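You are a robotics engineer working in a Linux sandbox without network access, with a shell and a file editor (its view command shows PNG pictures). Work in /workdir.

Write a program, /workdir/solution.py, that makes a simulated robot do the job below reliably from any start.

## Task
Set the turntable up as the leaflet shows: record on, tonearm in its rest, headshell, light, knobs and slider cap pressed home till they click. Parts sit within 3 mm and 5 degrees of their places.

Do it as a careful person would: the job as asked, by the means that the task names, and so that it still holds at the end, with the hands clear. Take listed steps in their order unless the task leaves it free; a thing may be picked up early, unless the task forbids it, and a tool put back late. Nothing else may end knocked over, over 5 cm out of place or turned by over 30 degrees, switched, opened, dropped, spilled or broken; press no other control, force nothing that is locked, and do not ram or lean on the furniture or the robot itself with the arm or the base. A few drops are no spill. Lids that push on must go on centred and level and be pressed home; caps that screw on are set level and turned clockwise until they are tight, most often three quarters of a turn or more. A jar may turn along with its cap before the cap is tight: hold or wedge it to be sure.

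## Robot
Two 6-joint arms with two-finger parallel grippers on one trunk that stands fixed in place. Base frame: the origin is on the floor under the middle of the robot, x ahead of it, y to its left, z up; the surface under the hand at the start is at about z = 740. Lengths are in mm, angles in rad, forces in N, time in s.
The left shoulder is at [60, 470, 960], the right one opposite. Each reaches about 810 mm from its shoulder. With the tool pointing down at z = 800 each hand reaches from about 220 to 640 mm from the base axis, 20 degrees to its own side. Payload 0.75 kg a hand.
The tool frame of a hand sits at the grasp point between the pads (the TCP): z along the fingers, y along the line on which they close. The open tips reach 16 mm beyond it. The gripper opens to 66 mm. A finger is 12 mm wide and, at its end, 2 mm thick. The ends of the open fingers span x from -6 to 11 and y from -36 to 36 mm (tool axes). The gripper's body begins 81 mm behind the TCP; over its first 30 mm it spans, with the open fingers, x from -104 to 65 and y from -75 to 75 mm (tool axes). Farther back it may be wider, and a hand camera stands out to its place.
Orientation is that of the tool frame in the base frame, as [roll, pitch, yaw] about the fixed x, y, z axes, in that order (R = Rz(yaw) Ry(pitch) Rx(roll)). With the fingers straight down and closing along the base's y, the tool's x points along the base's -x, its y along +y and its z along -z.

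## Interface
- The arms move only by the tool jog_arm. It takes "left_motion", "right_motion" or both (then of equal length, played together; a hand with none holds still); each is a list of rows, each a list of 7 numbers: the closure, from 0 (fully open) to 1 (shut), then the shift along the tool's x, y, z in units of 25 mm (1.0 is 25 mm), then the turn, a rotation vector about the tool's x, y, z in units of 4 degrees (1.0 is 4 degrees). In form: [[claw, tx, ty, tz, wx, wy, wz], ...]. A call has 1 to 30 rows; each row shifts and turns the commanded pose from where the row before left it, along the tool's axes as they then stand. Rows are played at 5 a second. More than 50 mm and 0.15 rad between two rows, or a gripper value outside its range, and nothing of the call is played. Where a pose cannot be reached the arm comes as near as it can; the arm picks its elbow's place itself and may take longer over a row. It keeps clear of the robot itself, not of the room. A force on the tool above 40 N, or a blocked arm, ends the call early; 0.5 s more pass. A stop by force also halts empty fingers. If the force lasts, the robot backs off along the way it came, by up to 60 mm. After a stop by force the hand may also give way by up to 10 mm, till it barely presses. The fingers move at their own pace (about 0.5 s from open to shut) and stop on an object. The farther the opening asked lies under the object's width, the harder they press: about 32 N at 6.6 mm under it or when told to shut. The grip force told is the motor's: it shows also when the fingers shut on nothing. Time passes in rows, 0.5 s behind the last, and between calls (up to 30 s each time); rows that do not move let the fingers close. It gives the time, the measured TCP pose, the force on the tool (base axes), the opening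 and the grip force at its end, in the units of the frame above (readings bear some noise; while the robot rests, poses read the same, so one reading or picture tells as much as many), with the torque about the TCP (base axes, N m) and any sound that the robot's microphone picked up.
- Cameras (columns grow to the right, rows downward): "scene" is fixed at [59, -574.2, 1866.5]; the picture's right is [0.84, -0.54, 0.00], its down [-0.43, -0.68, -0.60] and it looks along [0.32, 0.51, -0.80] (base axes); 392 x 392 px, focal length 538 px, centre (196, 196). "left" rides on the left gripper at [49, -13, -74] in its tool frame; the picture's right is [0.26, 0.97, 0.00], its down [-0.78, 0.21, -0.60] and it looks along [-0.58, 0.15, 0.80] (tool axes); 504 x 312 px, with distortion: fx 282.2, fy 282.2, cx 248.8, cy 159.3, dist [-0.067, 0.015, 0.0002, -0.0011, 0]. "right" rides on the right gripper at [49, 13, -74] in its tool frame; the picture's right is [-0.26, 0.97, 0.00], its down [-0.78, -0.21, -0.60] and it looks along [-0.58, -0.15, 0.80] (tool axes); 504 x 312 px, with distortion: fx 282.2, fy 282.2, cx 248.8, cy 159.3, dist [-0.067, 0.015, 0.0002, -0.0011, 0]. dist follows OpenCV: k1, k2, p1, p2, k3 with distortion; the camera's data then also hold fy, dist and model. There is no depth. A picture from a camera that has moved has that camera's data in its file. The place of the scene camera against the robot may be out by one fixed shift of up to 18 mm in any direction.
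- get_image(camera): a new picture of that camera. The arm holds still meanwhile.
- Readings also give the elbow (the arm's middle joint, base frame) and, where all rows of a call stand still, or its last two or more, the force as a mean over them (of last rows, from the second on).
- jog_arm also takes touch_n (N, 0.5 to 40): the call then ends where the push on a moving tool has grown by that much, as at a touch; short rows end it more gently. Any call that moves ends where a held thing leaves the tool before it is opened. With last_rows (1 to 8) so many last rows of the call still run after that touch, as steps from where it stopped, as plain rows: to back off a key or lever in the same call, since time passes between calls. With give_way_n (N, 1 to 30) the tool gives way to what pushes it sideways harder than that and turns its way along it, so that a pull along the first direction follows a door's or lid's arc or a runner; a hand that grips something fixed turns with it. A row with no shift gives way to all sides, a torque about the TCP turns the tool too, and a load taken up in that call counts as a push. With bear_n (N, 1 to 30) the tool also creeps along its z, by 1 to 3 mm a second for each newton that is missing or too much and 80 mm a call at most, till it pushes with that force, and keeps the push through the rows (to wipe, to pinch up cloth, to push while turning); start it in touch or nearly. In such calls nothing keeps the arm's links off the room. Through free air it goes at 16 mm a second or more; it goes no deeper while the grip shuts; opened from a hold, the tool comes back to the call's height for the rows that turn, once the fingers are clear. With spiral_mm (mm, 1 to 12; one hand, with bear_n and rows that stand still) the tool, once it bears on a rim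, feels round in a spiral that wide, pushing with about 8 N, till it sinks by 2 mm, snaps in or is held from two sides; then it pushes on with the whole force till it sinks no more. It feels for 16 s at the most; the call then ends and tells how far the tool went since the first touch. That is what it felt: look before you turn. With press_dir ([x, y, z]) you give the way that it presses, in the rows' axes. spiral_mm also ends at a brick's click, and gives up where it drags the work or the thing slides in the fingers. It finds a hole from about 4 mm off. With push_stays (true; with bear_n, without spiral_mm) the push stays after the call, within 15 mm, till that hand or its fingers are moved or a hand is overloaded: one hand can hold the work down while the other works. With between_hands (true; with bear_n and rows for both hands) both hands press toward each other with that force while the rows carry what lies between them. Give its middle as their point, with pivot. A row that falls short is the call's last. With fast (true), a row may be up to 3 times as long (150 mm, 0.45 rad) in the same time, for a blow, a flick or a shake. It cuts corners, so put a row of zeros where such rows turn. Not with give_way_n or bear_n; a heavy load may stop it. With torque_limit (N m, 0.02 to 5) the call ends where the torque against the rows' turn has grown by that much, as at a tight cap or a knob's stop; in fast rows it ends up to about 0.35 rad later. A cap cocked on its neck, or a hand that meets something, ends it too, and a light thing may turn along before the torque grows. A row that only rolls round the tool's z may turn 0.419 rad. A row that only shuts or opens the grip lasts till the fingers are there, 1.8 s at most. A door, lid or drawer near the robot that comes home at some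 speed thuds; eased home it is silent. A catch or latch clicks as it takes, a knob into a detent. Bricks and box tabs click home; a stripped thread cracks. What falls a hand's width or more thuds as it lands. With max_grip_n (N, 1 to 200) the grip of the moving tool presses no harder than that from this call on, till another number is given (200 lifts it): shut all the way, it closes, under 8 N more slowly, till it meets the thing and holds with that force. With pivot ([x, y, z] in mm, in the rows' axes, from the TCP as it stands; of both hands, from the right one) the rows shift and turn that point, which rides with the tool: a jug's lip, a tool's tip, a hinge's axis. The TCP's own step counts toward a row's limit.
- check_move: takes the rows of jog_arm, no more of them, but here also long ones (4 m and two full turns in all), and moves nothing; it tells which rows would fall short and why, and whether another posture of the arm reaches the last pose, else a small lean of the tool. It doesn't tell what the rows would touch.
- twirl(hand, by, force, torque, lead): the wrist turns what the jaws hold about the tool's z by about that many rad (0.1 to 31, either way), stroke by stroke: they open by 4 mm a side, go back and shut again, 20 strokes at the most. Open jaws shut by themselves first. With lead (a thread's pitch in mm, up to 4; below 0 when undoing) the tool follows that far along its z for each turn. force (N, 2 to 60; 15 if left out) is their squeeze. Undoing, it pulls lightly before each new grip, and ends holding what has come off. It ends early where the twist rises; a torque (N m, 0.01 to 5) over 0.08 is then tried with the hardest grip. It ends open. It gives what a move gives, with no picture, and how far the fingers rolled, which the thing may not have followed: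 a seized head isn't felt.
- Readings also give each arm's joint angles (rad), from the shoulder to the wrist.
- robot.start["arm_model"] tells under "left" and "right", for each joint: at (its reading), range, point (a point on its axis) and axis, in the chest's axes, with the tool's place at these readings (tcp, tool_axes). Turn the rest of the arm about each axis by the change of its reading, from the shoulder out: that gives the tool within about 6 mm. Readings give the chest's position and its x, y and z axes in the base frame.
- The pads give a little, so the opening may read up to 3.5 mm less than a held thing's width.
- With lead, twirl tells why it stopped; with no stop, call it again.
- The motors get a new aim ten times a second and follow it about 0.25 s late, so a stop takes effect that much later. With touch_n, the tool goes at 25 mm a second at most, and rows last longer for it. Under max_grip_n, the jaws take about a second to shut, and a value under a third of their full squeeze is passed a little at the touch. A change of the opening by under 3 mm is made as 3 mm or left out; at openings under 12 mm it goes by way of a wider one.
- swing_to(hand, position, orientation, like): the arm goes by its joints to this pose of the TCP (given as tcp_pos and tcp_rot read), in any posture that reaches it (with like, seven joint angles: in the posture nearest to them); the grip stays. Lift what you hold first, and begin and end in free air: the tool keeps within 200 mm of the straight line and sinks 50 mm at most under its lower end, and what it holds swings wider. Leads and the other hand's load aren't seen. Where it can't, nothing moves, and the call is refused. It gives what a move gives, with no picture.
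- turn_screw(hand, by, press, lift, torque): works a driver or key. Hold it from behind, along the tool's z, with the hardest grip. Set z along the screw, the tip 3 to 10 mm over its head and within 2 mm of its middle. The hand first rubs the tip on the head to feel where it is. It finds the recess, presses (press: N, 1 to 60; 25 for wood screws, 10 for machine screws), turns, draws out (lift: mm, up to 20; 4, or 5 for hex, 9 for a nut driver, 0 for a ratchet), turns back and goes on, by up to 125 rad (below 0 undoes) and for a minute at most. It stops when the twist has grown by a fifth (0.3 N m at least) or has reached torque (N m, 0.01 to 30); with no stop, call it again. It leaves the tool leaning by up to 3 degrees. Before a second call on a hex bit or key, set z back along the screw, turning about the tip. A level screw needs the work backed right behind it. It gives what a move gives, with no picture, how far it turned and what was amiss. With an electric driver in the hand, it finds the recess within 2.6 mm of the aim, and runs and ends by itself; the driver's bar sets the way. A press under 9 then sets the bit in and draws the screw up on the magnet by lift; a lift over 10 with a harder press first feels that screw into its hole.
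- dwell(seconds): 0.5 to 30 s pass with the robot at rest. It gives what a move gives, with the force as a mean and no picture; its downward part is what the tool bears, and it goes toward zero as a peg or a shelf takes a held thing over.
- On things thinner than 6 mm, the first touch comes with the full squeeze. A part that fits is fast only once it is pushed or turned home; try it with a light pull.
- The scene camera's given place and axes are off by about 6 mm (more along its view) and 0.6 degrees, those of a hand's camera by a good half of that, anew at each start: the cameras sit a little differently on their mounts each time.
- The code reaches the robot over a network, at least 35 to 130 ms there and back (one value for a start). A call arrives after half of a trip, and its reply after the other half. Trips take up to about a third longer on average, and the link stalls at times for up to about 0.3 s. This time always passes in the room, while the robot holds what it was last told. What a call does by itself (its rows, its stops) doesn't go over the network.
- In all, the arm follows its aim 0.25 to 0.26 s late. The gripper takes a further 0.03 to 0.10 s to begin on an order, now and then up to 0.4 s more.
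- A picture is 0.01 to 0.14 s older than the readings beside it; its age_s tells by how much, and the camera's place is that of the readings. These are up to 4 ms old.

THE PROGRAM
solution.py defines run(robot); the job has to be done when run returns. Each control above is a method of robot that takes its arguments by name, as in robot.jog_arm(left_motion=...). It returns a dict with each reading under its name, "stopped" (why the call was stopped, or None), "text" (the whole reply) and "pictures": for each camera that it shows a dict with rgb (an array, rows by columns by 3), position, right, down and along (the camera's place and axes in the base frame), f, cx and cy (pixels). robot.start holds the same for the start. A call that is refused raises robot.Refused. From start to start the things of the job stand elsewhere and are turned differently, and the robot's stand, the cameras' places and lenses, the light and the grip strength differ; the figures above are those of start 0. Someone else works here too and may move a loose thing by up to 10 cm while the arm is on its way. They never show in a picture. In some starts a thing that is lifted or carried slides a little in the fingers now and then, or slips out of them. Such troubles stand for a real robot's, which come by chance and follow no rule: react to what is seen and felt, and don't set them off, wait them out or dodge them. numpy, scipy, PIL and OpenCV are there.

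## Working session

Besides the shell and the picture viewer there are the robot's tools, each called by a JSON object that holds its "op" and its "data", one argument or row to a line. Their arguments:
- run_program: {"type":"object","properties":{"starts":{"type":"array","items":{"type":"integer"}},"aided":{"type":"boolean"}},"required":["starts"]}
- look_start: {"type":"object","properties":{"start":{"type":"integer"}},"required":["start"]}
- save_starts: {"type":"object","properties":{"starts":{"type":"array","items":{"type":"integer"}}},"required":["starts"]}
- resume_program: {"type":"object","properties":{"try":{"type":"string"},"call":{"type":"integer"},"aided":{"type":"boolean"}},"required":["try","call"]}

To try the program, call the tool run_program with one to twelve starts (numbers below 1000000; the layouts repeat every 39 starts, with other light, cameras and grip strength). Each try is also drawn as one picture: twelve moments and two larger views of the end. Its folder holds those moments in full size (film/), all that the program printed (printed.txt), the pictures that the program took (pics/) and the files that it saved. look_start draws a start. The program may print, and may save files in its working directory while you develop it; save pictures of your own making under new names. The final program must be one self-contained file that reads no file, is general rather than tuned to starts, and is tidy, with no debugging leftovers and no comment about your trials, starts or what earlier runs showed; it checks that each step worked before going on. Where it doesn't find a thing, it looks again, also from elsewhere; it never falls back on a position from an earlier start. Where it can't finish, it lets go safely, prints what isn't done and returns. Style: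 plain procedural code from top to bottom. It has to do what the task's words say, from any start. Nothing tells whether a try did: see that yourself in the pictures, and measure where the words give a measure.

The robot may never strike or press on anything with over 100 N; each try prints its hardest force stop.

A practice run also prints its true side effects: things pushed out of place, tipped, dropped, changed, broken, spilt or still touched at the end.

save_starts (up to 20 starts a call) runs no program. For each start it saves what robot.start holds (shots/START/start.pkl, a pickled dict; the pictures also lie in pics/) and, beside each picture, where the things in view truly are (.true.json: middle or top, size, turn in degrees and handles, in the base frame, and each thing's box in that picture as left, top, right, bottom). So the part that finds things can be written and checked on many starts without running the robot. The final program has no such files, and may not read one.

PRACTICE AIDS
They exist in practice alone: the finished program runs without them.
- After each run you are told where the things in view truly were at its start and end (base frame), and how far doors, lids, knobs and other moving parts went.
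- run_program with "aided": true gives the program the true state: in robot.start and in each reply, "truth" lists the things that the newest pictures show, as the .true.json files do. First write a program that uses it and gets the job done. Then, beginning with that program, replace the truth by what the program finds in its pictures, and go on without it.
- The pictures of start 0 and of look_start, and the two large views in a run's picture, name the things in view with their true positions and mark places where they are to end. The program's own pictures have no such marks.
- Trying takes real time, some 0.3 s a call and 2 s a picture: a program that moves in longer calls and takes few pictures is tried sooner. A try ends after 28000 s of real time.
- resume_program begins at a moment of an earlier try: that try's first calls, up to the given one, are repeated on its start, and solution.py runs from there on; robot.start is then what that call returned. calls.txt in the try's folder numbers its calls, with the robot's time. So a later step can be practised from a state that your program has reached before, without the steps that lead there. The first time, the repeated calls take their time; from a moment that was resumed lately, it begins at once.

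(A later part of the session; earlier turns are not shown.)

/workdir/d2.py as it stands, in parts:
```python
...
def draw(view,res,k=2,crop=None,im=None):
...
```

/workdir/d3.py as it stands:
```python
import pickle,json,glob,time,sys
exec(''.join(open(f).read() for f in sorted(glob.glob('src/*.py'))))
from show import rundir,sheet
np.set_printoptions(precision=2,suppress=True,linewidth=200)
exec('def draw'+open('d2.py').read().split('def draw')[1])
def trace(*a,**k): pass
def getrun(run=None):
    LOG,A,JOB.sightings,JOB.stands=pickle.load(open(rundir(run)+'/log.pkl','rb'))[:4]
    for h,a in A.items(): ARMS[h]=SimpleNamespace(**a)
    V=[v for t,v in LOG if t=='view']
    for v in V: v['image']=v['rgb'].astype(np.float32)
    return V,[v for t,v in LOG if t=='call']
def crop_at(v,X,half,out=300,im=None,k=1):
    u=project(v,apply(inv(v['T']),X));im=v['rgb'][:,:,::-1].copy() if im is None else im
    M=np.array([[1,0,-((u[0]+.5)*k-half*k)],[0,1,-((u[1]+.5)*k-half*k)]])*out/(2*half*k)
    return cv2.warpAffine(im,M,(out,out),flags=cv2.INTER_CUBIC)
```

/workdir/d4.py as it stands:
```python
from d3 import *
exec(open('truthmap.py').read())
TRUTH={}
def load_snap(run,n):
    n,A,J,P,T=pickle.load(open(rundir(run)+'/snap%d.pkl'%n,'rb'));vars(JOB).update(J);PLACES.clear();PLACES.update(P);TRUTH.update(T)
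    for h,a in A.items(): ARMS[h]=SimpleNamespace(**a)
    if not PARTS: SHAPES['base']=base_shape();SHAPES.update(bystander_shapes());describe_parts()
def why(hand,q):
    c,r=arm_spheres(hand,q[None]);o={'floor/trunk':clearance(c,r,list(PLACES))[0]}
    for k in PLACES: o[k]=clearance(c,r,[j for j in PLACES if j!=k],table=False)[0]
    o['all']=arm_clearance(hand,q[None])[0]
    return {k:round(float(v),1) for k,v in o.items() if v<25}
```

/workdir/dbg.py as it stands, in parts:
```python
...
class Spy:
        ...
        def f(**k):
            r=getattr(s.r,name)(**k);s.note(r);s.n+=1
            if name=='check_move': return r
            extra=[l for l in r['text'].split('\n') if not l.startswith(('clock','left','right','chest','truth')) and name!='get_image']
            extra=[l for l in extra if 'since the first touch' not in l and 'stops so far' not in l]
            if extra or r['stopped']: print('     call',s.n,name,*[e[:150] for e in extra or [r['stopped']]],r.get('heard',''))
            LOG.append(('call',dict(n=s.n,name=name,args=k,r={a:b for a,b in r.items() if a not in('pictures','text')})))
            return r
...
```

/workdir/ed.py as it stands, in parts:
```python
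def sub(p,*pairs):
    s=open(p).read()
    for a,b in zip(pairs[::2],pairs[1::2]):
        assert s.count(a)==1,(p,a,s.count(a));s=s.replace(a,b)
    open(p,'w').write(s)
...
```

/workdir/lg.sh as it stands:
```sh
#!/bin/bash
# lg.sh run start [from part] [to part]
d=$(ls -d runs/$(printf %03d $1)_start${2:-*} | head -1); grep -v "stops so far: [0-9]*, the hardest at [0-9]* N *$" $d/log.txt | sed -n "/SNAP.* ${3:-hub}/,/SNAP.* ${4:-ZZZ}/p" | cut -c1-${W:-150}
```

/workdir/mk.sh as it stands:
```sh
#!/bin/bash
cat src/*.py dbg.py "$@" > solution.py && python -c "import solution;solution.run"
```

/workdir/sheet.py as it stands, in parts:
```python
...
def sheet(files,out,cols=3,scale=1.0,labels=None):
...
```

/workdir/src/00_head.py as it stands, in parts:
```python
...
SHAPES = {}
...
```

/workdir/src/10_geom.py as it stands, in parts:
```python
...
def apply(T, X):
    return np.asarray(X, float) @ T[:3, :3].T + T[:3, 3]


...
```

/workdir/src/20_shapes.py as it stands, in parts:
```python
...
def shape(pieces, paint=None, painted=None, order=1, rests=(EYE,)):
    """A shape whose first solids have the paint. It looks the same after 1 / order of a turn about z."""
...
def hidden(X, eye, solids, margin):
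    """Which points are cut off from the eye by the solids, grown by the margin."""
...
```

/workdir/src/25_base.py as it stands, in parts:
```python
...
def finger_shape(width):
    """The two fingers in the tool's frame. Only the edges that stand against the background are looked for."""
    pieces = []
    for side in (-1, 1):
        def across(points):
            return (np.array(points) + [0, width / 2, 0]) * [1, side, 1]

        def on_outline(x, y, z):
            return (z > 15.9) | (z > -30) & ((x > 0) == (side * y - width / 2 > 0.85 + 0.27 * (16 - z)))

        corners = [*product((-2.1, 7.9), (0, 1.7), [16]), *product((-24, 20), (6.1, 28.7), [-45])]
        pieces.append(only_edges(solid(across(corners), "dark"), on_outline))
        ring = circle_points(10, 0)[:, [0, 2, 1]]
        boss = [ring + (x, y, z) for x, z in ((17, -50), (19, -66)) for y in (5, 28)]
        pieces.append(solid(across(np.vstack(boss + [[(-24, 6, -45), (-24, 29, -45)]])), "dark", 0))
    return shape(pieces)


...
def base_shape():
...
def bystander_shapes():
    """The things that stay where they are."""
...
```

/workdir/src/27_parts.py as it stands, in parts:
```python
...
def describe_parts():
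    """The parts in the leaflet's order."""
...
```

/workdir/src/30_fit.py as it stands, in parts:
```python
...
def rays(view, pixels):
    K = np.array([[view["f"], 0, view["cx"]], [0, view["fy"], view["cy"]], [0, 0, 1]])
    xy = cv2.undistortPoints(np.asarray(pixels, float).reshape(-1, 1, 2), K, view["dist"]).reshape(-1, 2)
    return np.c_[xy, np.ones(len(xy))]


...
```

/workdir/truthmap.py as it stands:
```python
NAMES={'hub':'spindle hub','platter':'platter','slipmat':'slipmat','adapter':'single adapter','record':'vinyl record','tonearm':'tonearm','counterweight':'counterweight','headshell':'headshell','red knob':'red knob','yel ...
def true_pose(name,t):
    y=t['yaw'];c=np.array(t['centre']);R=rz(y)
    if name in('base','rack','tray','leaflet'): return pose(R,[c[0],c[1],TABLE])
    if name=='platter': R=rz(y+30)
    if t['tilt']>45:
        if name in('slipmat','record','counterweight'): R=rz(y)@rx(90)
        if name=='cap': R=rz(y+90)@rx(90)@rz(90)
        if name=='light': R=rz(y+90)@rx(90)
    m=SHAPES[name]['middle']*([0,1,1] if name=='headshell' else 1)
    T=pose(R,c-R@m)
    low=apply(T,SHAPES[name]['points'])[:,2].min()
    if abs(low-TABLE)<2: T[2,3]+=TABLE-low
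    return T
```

View /workdir/v/a.png

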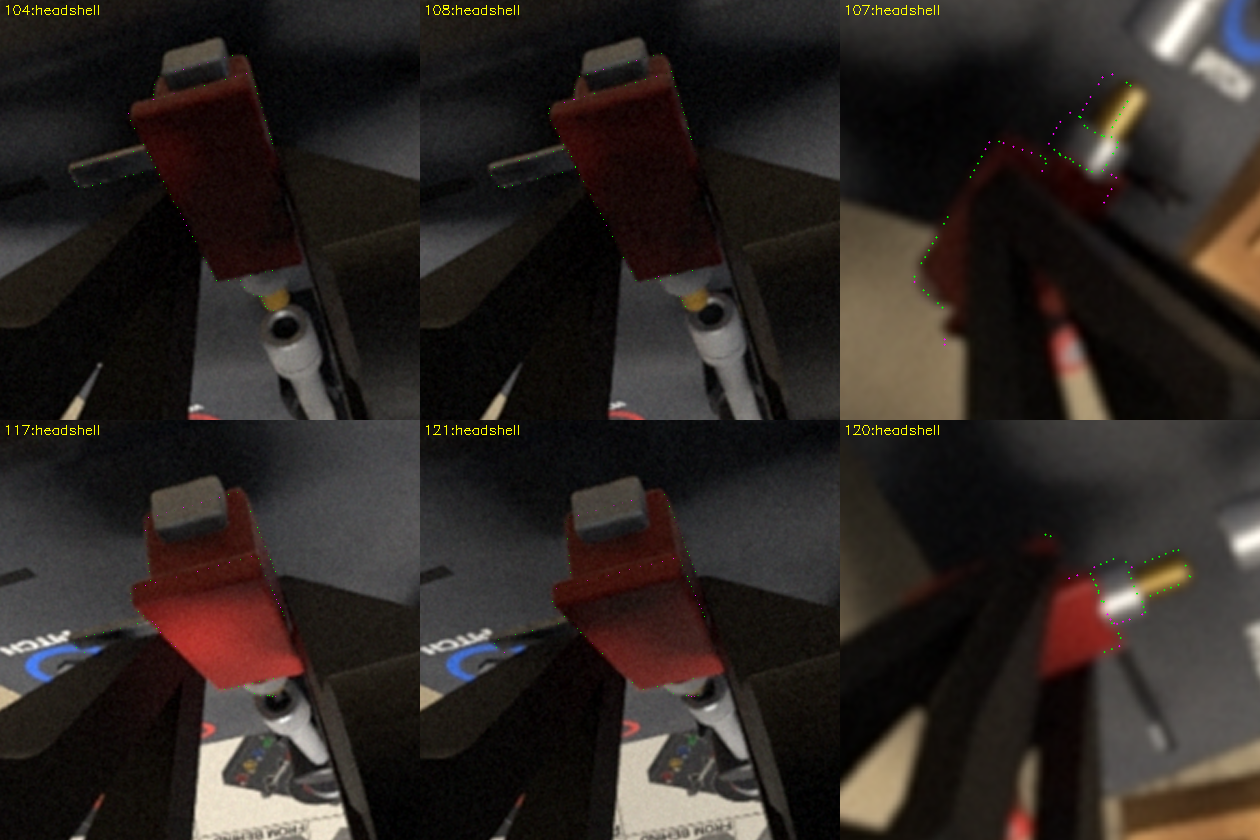

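```bash
cd /workdir; grep -E "^ (511|513|539|615|640) " runs/041_start127/log.txt | cut -c1-100; python - <<'E'
from d4 import *
V,C=getrun('41_127');SHAPES['base']=base_shape();SHAPES.update(bystander_shapes());describe_parts()
ims=[]
for i in (104,108,117):
    v=V[i];tag,f=[x for x in v['fits'] if x[0].startswith('tonearm')][-1]
    ims.append(crop_at(v,apply(v['T']@f['T'],(0,-95,19)),55,420,draw(v,f,6),6))
sheet(ims,'v/a.png',3,1,['a','b','c'])
E
```

```text
 511  848 base v103 support 0.86 count 187 surprise 1.0
 513  850 headshell v104 support 0.82 count 131 surprise 0.7
 513  850 hold change [0.0 0.1 -0.3 0.5 0.6 0.0]
 513  850 base v104 support 0.92 count 181 surprise 1.5
 513  850 tonearm v104 support 0.88 count 19 surprise 2.3
 513  850 host change [0.0 -0.4 -0.1 -0.1 0.6 0.2]
 539  911 headshell v108 support 0.87 count 129 surprise 0.1
 539  911 hold change [-0.0 0.0 0.0 0.1 0.0 0.0]
 539  911 base v108 support 0.88 count 183 surprise 0.9
 539  911 headshell v107 support 0.65 count 76 surprise 2.2
 539  911 aside change [-1.1 0.0 0.2 0.0 -4.7 -0.2]
 539  911 tonearm v108 support 0.00 count 0 surprise 0.0
 539  911 host change [0.0 -0.4 -0.1 -0.1 0.6 0.2]
 615 1031 headshell v117 support 0.68 count 113 surprise 0.4
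 615 1031 hold change [0.5 0.0 0.1 0.0 0.3 -0.2]
 615 1031 base v117 support 0.78 count 182 surprise 1.3
 615 1031 tonearm v117 support 0.84 count 15 surprise 0.9
 615 1031 host change [0.0 -0.4 -0.1 -0.1 0.6 0.2]
 640 1092 headshell v121 support 0.69 count 116 surprise 0.6
 640 1092 hold change [-0.1 -0.1 -0.0 0.3 0.5 0.8]
 640 1092 base v121 support 0.88 count 180 surprise 1.0
 640 1092 headshell v120 support 0.75 count 52 surprise 0.8
 640 1092 aside change [-0.4 0.0 -1.8 -0.0 -0.5 -0.0]
 640 1092 tonearm v121 support 0.00 count 10 surprise 0.9
 640 1092 host change [0.0 -0.4 -0.1 -0.1 0.6 0.2]
```

View /workdir/v/a.png

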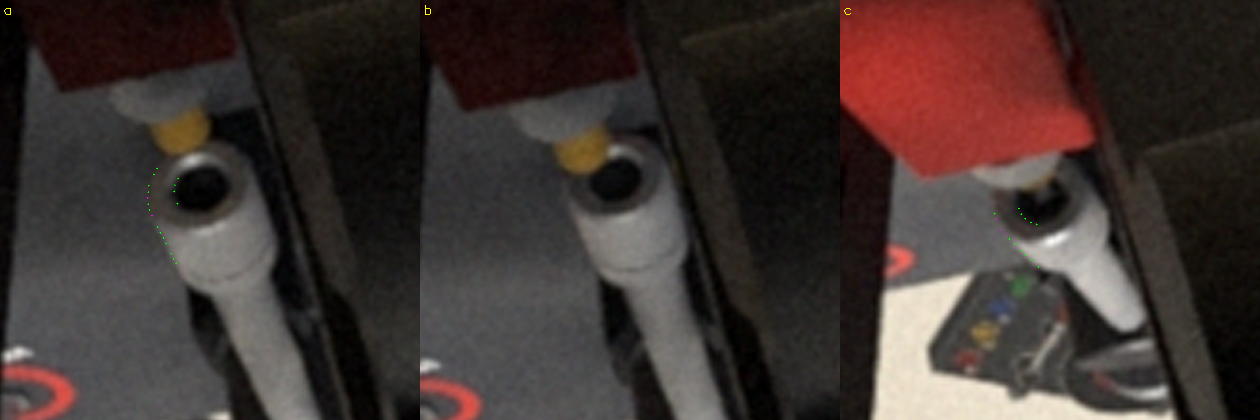

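```bash
cd /workdir; cat > fm.py <<'E'
from d4 import *
def mask(v,hand,margin=0.8,form=None):
    h,w=v['rgb'].shape[:2];P=np.stack(np.meshgrid(np.arange(w),np.arange(h)),-1).reshape(-1,2)
    X=rays(v,P)*150;back=v['cam']
    return hidden(apply(back,X),back[:3,3],(form or finger_shape)(v['width'])['solids'],margin).reshape(h,w).astype(np.uint8)
def show(items,**k):
    ims=[]
    for run,i in items:
        V,C=getrun(run);v=V[i];im=np.clip(255*(v['rgb'][:,:,::-1]/255.)**0.55,0,255).astype(np.uint8).copy()
        for m,c in ((0.8,(0,255,0)),(0,(0,255,255))):
            cv2.drawContours(im,cv2.findContours(mask(v,v['hand'],m,**k),cv2.RETR_LIST,cv2.CHAIN_APPROX_SIMPLE)[0],-1,c,1)
        ims.append(im)
    sheet(ims,'v/a.png',2,1.3,['%s %d'%x for x in items])
if __name__=='__main__':
    show([('41_127',104),('41_152',71),('41_138',132),('41_152',64),('41_131',90),('41_141',90)])
E
python fm.py
```

```text
(no output)
```

View /workdir/v/a.png

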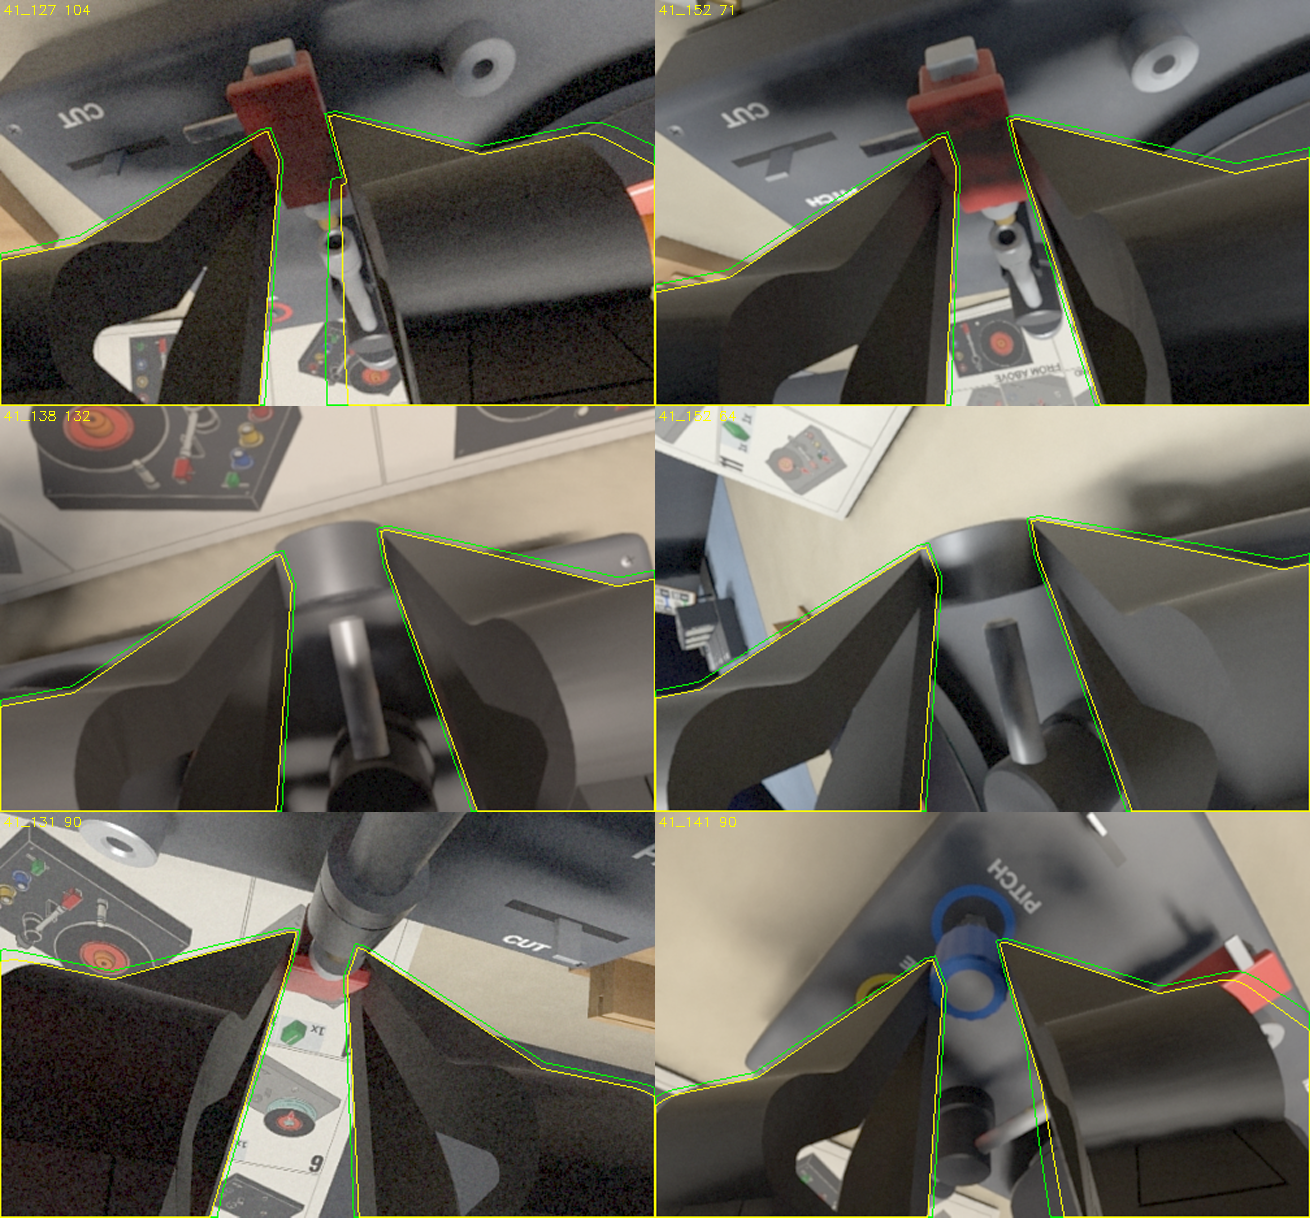

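```bash
cd /workdir; cat ed.py; python - <<'E'
from ed import *
sub('src/25_base.py','for x, z in ((17, -50), (19, -66)) for y in (5, 28)]','for x, z in ((17, -50), (19, -66)) for y in (8.5, 28)]')
E
./mk.sh; python fm.py; python -c "
import cv2;im=cv2.imread('/workdir/v/a.png');h=im.shape[0]//3;cv2.imwrite('/workdir/v/a.png',cv2.hconcat([im[:h,:655],im[2*h:3*h,655:1310]]))"
```

```text
def sub(p,*pairs):
    s=open(p).read()
    for a,b in zip(pairs[::2],pairs[1::2]):
        assert s.count(a)==1,(p,a,s.count(a));s=s.replace(a,b)
    open(p,'w').write(s)
def cut(p,a,b,new):
    s=open(p).read();i=s.index(a);j=s.index(b,i+1) if b else len(s)
    open(p,'w').write(s[:i]+new+s[j:])
```

View /workdir/v/a.png

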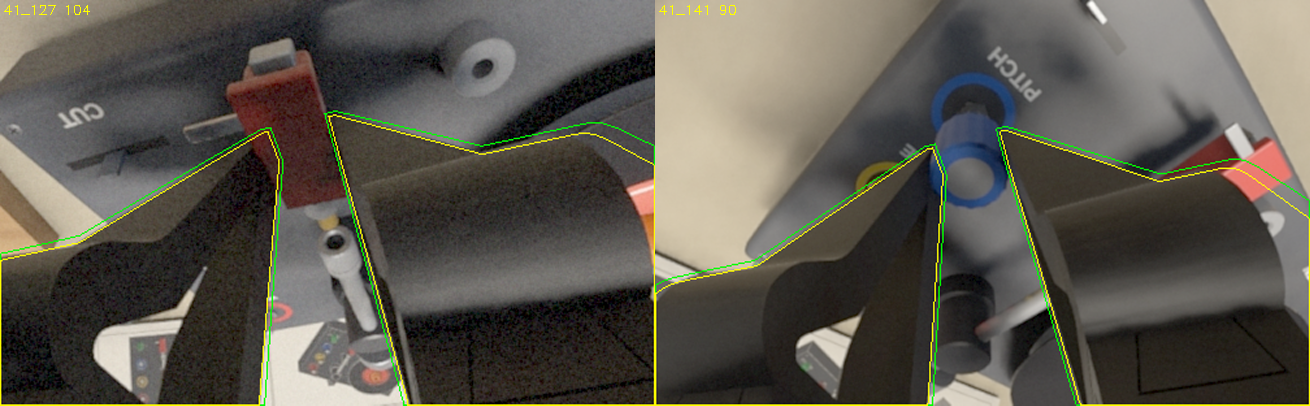

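```bash
cd /workdir; cat src/40_kin.py src/10_geom.py
```

```text
# ---------------------------------------------------------------- the arms' geometry

def link_frames(hand, q, true=True):
    """The frames of the six links and of the tool: as they truly stand, or as the motors read."""
    q = np.asarray(q, float) * JOINT_SIGNS[hand]
    errors = ARMS[hand].error_poses if true else [np.eye(4)] * 7
    T, frames = shift(SHOULDERS[hand]) @ errors[0], []
    for j, (offset, (a, b)) in enumerate(LINKS):
        joint = np.tile(shift(offset), q.shape[:-1] + (1, 1))
        joint[..., a, a] = joint[..., b, b] = np.cos(q[..., j])
        joint[..., b, a], joint[..., a, b] = np.sin(q[..., j]), -np.sin(q[..., j])
        T = T @ joint @ errors[j + 1]
        frames.append(T)
    return np.stack(frames + [T @ shift(0, 0, HAND_LENGTH)], -3)


def tool_pose(hand, q=None, true=True):
    return link_frames(hand, ARMS[hand].q if q is None else q, true)[..., 6, :, :]


def joint_axes(hand, frames):
    axes = np.stack([frames[..., j, :3, axis] for j, axis in enumerate(JOINT_AXES)], -2)
    return axes * JOINT_SIGNS[hand][:, None]


def jacobian(hand, q, point=(0, 0, 0)):
    """How a point of the tool moves and turns with each joint, in the robot's axes."""
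    frames = link_frames(hand, q)
    axes = joint_axes(hand, frames)
    lever = (frames[..., 6:, :3, :] @ np.r_[point, 1]) - frames[..., :6, :3, 3]
    return np.swapaxes(np.concatenate([np.cross(axes, lever), axes], -1), -1, -2)


def gap_between(A, B, point=(0, 0, 0)):
    """The shift of a point and the turn that lead from pose A to pose B, in the outer axes."""
    return np.r_[apply(B, point) - apply(A, point), step_of(B @ inv(A))[3:]]


def rough_joints(hand, T, wrist_side):
    """Joint readings for tool poses, good to a few mm, with the wrist bent to one side; NaN out of reach."""
    arm = ARMS[hand]
    T = inv(shift(SHOULDERS[hand]) @ arm.error_poses[0]) @ T
    x, y, z = np.moveaxis(T[..., :3, 3] - HAND_LENGTH * T[..., :3, 2], -1, 0)
    upper, fore = norm(LINKS[2][0]), norm(LINKS[3][0])
    crook = np.arctan2(LINKS[2][0][0], LINKS[2][0][2])
    cosine = (x * x + y * y + z * z - upper ** 2 - fore ** 2) / (2 * upper * fore)
    bend = np.where(np.abs(cosine) < np.cos(LEAST_BEND), np.arccos(np.clip(cosine, -1, 1)), np.nan)
    waist = np.arctan2(y, x)
    lean = np.arctan2(np.hypot(x, y), z) - np.arctan2(fore * np.sin(bend), upper + fore * np.cos(bend))
    c, s = np.cos(lean + bend), np.sin(lean + bend)
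    forearm_axes = np.array([[np.cos(waist) * c, np.sin(waist) * c, -s], [-np.sin(waist), np.cos(waist), 0 * s],
                             [np.cos(waist) * s, np.sin(waist) * s, c]])
    M = np.einsum("ij...,...jk->ik...", forearm_axes, T[..., :3, :3])
    q = np.stack([waist, lean - crook, bend + crook, np.arctan2(wrist_side * M[1, 2], wrist_side * M[0, 2]),
                  wrist_side * np.arccos(np.clip(M[2, 2], -1, 1)),
                  np.arctan2(wrist_side * M[2, 1], -wrist_side * M[2, 0])], -1)
    return (q - arm.errors[range(1, 7), 3 + JOINT_AXES]) * JOINT_SIGNS[hand]


def exact_joints(hand, T, q):
    """The joint readings near q at which the tool stands at T."""
    scale = np.repeat([1, 200], 3)
    for _ in range(4):
        J = jacobian(hand, q) * scale[:, None]
        step = np.linalg.solve(J.T @ J + np.eye(6), J.T @ (gap_between(tool_pose(hand, q), T) * scale))
        q = q + step * min(1, 0.3 / (np.abs(step).max() + 1e-9))
    return q


def joint_room(hand, q):
    """How far the joints are from their limits and the wrist from standing straight."""
    low, high = ARMS[hand].limits.T
    room = np.minimum(np.minimum(q - low, high - q).min(-1), np.abs(q[..., 4]) - 0.15)
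    return np.nan_to_num(room, nan=-1)


def sag(hand, q):
    """How far the joints give under the arm's own weight."""
    frames = link_frames(hand, q)
    axes, torque = joint_axes(hand, frames), 0
    for link, mass, middle in MASSES:
        lever = frames[..., link, None, :3, :] @ np.r_[middle, 1] - frames[..., :6, :3, 3]
        torque = torque - 9.81e-3 * mass * np.cross(axes, lever)[..., 2] * (np.arange(6) <= link)
    return torque * SAG


def camera_pose(hand):
    """Where the camera truly sits in the tool's frame."""
    return ARMS[hand].camera @ ARMS[hand].error_poses[7]


def sighting_slopes(hand, q, stand):
    """How the seen pose of a stand of the base (or of the fingers, for None) changes with the unknowns."""
    frames = link_frames(hand, q)
    eye = frames[6] @ camera_pose(hand)
    thing = frames[6] if stand is None else JOB.stands[stand]
    arm_slopes = np.zeros((6, 2, 8, 6))
    for k, frame in enumerate([shift(SHOULDERS[hand]), *frames[:6], eye]):
        if stand is not None or k == 7:
            arm_slopes[:, list(ARMS).index(hand), k] = -carry_matrix(inv(thing) @ frame)
    stand_slopes = np.zeros((6, len(JOB.stands), 3))
    if stand is not None:
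        stand_slopes[:, stand] = np.eye(6)[:, [0, 1, 5]]
    noise = carry_matrix(inv(thing) @ frames[6]) * np.repeat([0.15, 0.0005], 3)
    return inv(eye) @ thing, np.c_[arm_slopes.reshape(6, -1), stand_slopes.reshape(6, -1)], noise @ noise.T


def calibrate():
    """Fits the errors of the arms' mounts, links and cameras to all sightings of the fingers and of the base."""
    weights = 1 / np.r_[np.tile(ERROR_SPREADS.ravel(), 2), np.tile([30, 30, 0.15], len(JOB.stands))] ** 2
    for turn in range(4):
        errors = np.ravel([arm.errors for arm in ARMS.values()])
        H, pull = np.diag(weights), -weights * np.r_[errors, np.zeros(3 * len(JOB.stands))]
        for s in JOB.sightings:
            expected, A, noise = sighting_slopes(s["hand"], s["q"], s["stand"])
            miss = step_of(inv(s["T"]) @ expected)
            W = np.linalg.inv(np.linalg.inv(s["information"] + 1e-6 * np.eye(6)) + noise)
            s["misfit"] = miss @ W @ miss
            W = W / (1 + s["misfit"] / 30) if turn > 1 else W
            H, pull = H + A.T @ W @ A, pull - A.T @ W @ miss
        step = np.linalg.solve(H, pull)
        for arm, change in zip(ARMS.values(), step[:len(errors)].reshape(2, 8, 6)):
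            arm.errors = arm.errors + change
            arm.error_poses = [step_pose(e) for e in arm.errors]
        JOB.stands = [T @ step_pose([dx, dy, 0, 0, 0, yaw])
                      for T, (dx, dy, yaw) in zip(JOB.stands, step[len(errors):].reshape(-1, 3))]
    JOB.doubt = np.linalg.inv(H)


# ---------------------------------------------------------------- poses

def rot(vector):
    return cv2.Rodrigues(np.asarray(vector, float))[0]


def rx(degrees):
    return rot([np.radians(degrees), 0, 0])


def ry(degrees):
    return rot([0, np.radians(degrees), 0])


def rz(degrees):
    return rot([0, 0, np.radians(degrees)])


def pose(R=EYE, t=(0, 0, 0)):
    T = np.eye(4)
    T[:3, :3], T[:3, 3] = R, t
    return T


def shift(*t):
    return pose(EYE, np.ravel(t))


def inv(T):
    return pose(T[:3, :3].T, -T[:3, :3].T @ T[:3, 3])


def apply(T, X):
    return np.asarray(X, float) @ T[:3, :3].T + T[:3, 3]


def step_pose(v):
    """The pose of a small step: three shifts and a rotation vector."""
    return pose(rot(v[3:6]), v[:3])


def step_of(T):
    return np.r_[T[:3, 3], Rotation.from_matrix(T[:3, :3]).as_rotvec()]


def moved(T, t):
    """T shifted by t in the outer frame."""
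    return shift(t) @ T


def between(A, B, share):
    """The pose that lies a share of the way from A to B."""
    return pose(rot(share * step_of(B @ inv(A))[3:]) @ A[:3, :3], A[:3, 3] + share * (B - A)[:3, 3])


def squared_up(R):
    u, _, v = np.linalg.svd(R)
    return u @ v


def unit(v):
    v = np.asarray(v, float)
    return v / (np.linalg.norm(v, axis=-1, keepdims=True) + 1e-12)


def norm(v):
    return np.linalg.norm(v, axis=-1)


def angle_between(A, B):
    return np.degrees(norm(step_of(inv(A) @ B)[3:]))


def heading(v):
    return np.degrees(np.arctan2(v[1], v[0]))


def wrap(degrees):
    return (degrees + 180) % 360 - 180


def carry_matrix(T):
    """Turns a small step in T's own frame into the same step in the outer frame."""
    R, t = T[:3, :3], T[:3, 3]
    return np.block([[R, np.cross(t, R.T).T], [np.zeros((3, 3)), R]])
```

```bash
cd /workdir; for s in 122 138; do ./lg.sh 41 $s light counterweight | grep -v -E "v[0-9]+ support" | cut -c1-110 | head -32; done
```

```text
SNAP 631 light
 638 1064 ends votes [95.1 32.6]
 638 1064 PLAN light 5.6 R0/0(cam above)+L38/52(cam below)
 648 1083 settled miss [0.1 -0.3 0.1 -0.2 -0.2 -0.2]
 649 1084 shut width 11.8 wanted 13.7 miss [0.6 0.1 0.2 -0.2 -0.2 -0.3]
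 651 1086 hold change [0.3 0.4 -0.2 -0.1 0.6 -0.2]
 651 1086 PLAN light 5.2 R1/1(cam below)+L38/52(cam below)
 654 1091 hold change [0.0 0.0 -0.2 0.0 0.1 0.2]
 656 1095 down miss [0.3 -1.3 -0.0 -0.2 -0.1 0.1]
 660 1101 PLAN light 4.7 L37/52(cam below)
 674 1121 settled miss [-3.4 1.1 -3.3 0.6 0.3 -1.0]
 675 1123 shut width 12.2 wanted 13.7 miss [-0.5 1.1 -3.4 0.2 0.5 -0.2]
 677 1125 hold change [-2.5 0.4 -1.1 0.6 5.0 -0.8]
 677 1125 PLAN light 2.6 L57/57(cam below)
 687 1138 hold change [0.6 -0.1 -0.2 0.1 -0.9 0.1]
 687 1138 aside change [0.4 0.0 -4.1 0.2 -4.0 0.0]
 696 1150 close miss [0.1 -0.0 0.7 -0.0 -0.0 -0.1]
 697 1152 stuck goal 5.8 left 10.4 miss [-2.3 0.2 -0.0 0.3 0.5 -0.5]
 698 1158 in left 7.1 miss [0.1 -0.2 -7.1 -0.0 0.0 -0.4]
     call 702 jog_arm heard: snap snap
 702 1164 press n 12.5 left -0.6 miss [0.7 -0.6 0.6 -0.1 -0.3 -0.0] force [4.9 -3.4 10.4]
 706 1171 result off [0.8 0.6 1.8] tilt 1.6
     TRUE light [-0.24 -0.09  0.7 ] tilt 1 yaw 1
 711 1178 over name tonearm off [-0.2 0.2 0.2] turn 0.5
 711 1178 over name counterweight off [0.3 2.6 -0.2] turn 0.5
     TRUE light [-0.24 -0.09  0.7 ] tilt 1 yaw 1
SNAP 711 counterweight
SNAP 576 light
 585  982 ends votes [54.9 10.2]
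 585  982 PLAN light 4.6 R23/67(cam above)
 594  995 settled miss [-0.6 -0.4 0.0 0.1 -0.1 -0.2]
 595  996 shut width 12.2 wanted 13.7 miss [-1.0 -0.2 0.0 0.1 0.0 -0.1]
 597  999 hold change [-0.7 0.9 -0.5 -0.1 -0.0 0.2]
 597  999 PLAN light 2.2 R67/67(cam above)
 598 1002 swing refused q [0.8 0.4 1.5 0.4 0.2 2.1] to [1.2 0.7 1.8 1.2 -0.8 2.4]
 604 1018 hold change [0.6 -0.0 -0.2 0.0 -0.5 -0.3]
 608 1024 close miss [0.3 0.5 0.8 -0.2 -0.3 0.4]
 609 1026 stuck goal 5.7 left 10.5 miss [-0.8 -0.6 0.0 -0.4 0.6 0.4]
 611 1034 stuck goal 2.5 left 8.3 miss [-0.4 -0.4 0.0 0.1 0.4 0.2]
 612 1041 in left 5.7 miss [0.2 -0.0 -5.7 0.0 -0.3 0.2]
     call 615 jog_arm heard: snap snap
 615 1046 press n 10.0 left 0.4 miss [0.3 -0.1 -0.4 0.2 -0.5 -0.2] force [2.3 3.1 8.6]
 619 1052 result off [0.3 -0.9 1.4] tilt 0.4
     TRUE light [-0.96 -0.16 -0.3 ] tilt 0 yaw -75
 625 1060 over name tonearm off [2.1 -0.0 -0.2] turn 2.4
 625 1060 over name counterweight off [-0.1 6.1 0.0] turn 0.6
     TRUE light [-0.96 -0.16 -0.3 ] tilt 0 yaw -75
SNAP 625 counterweight
```

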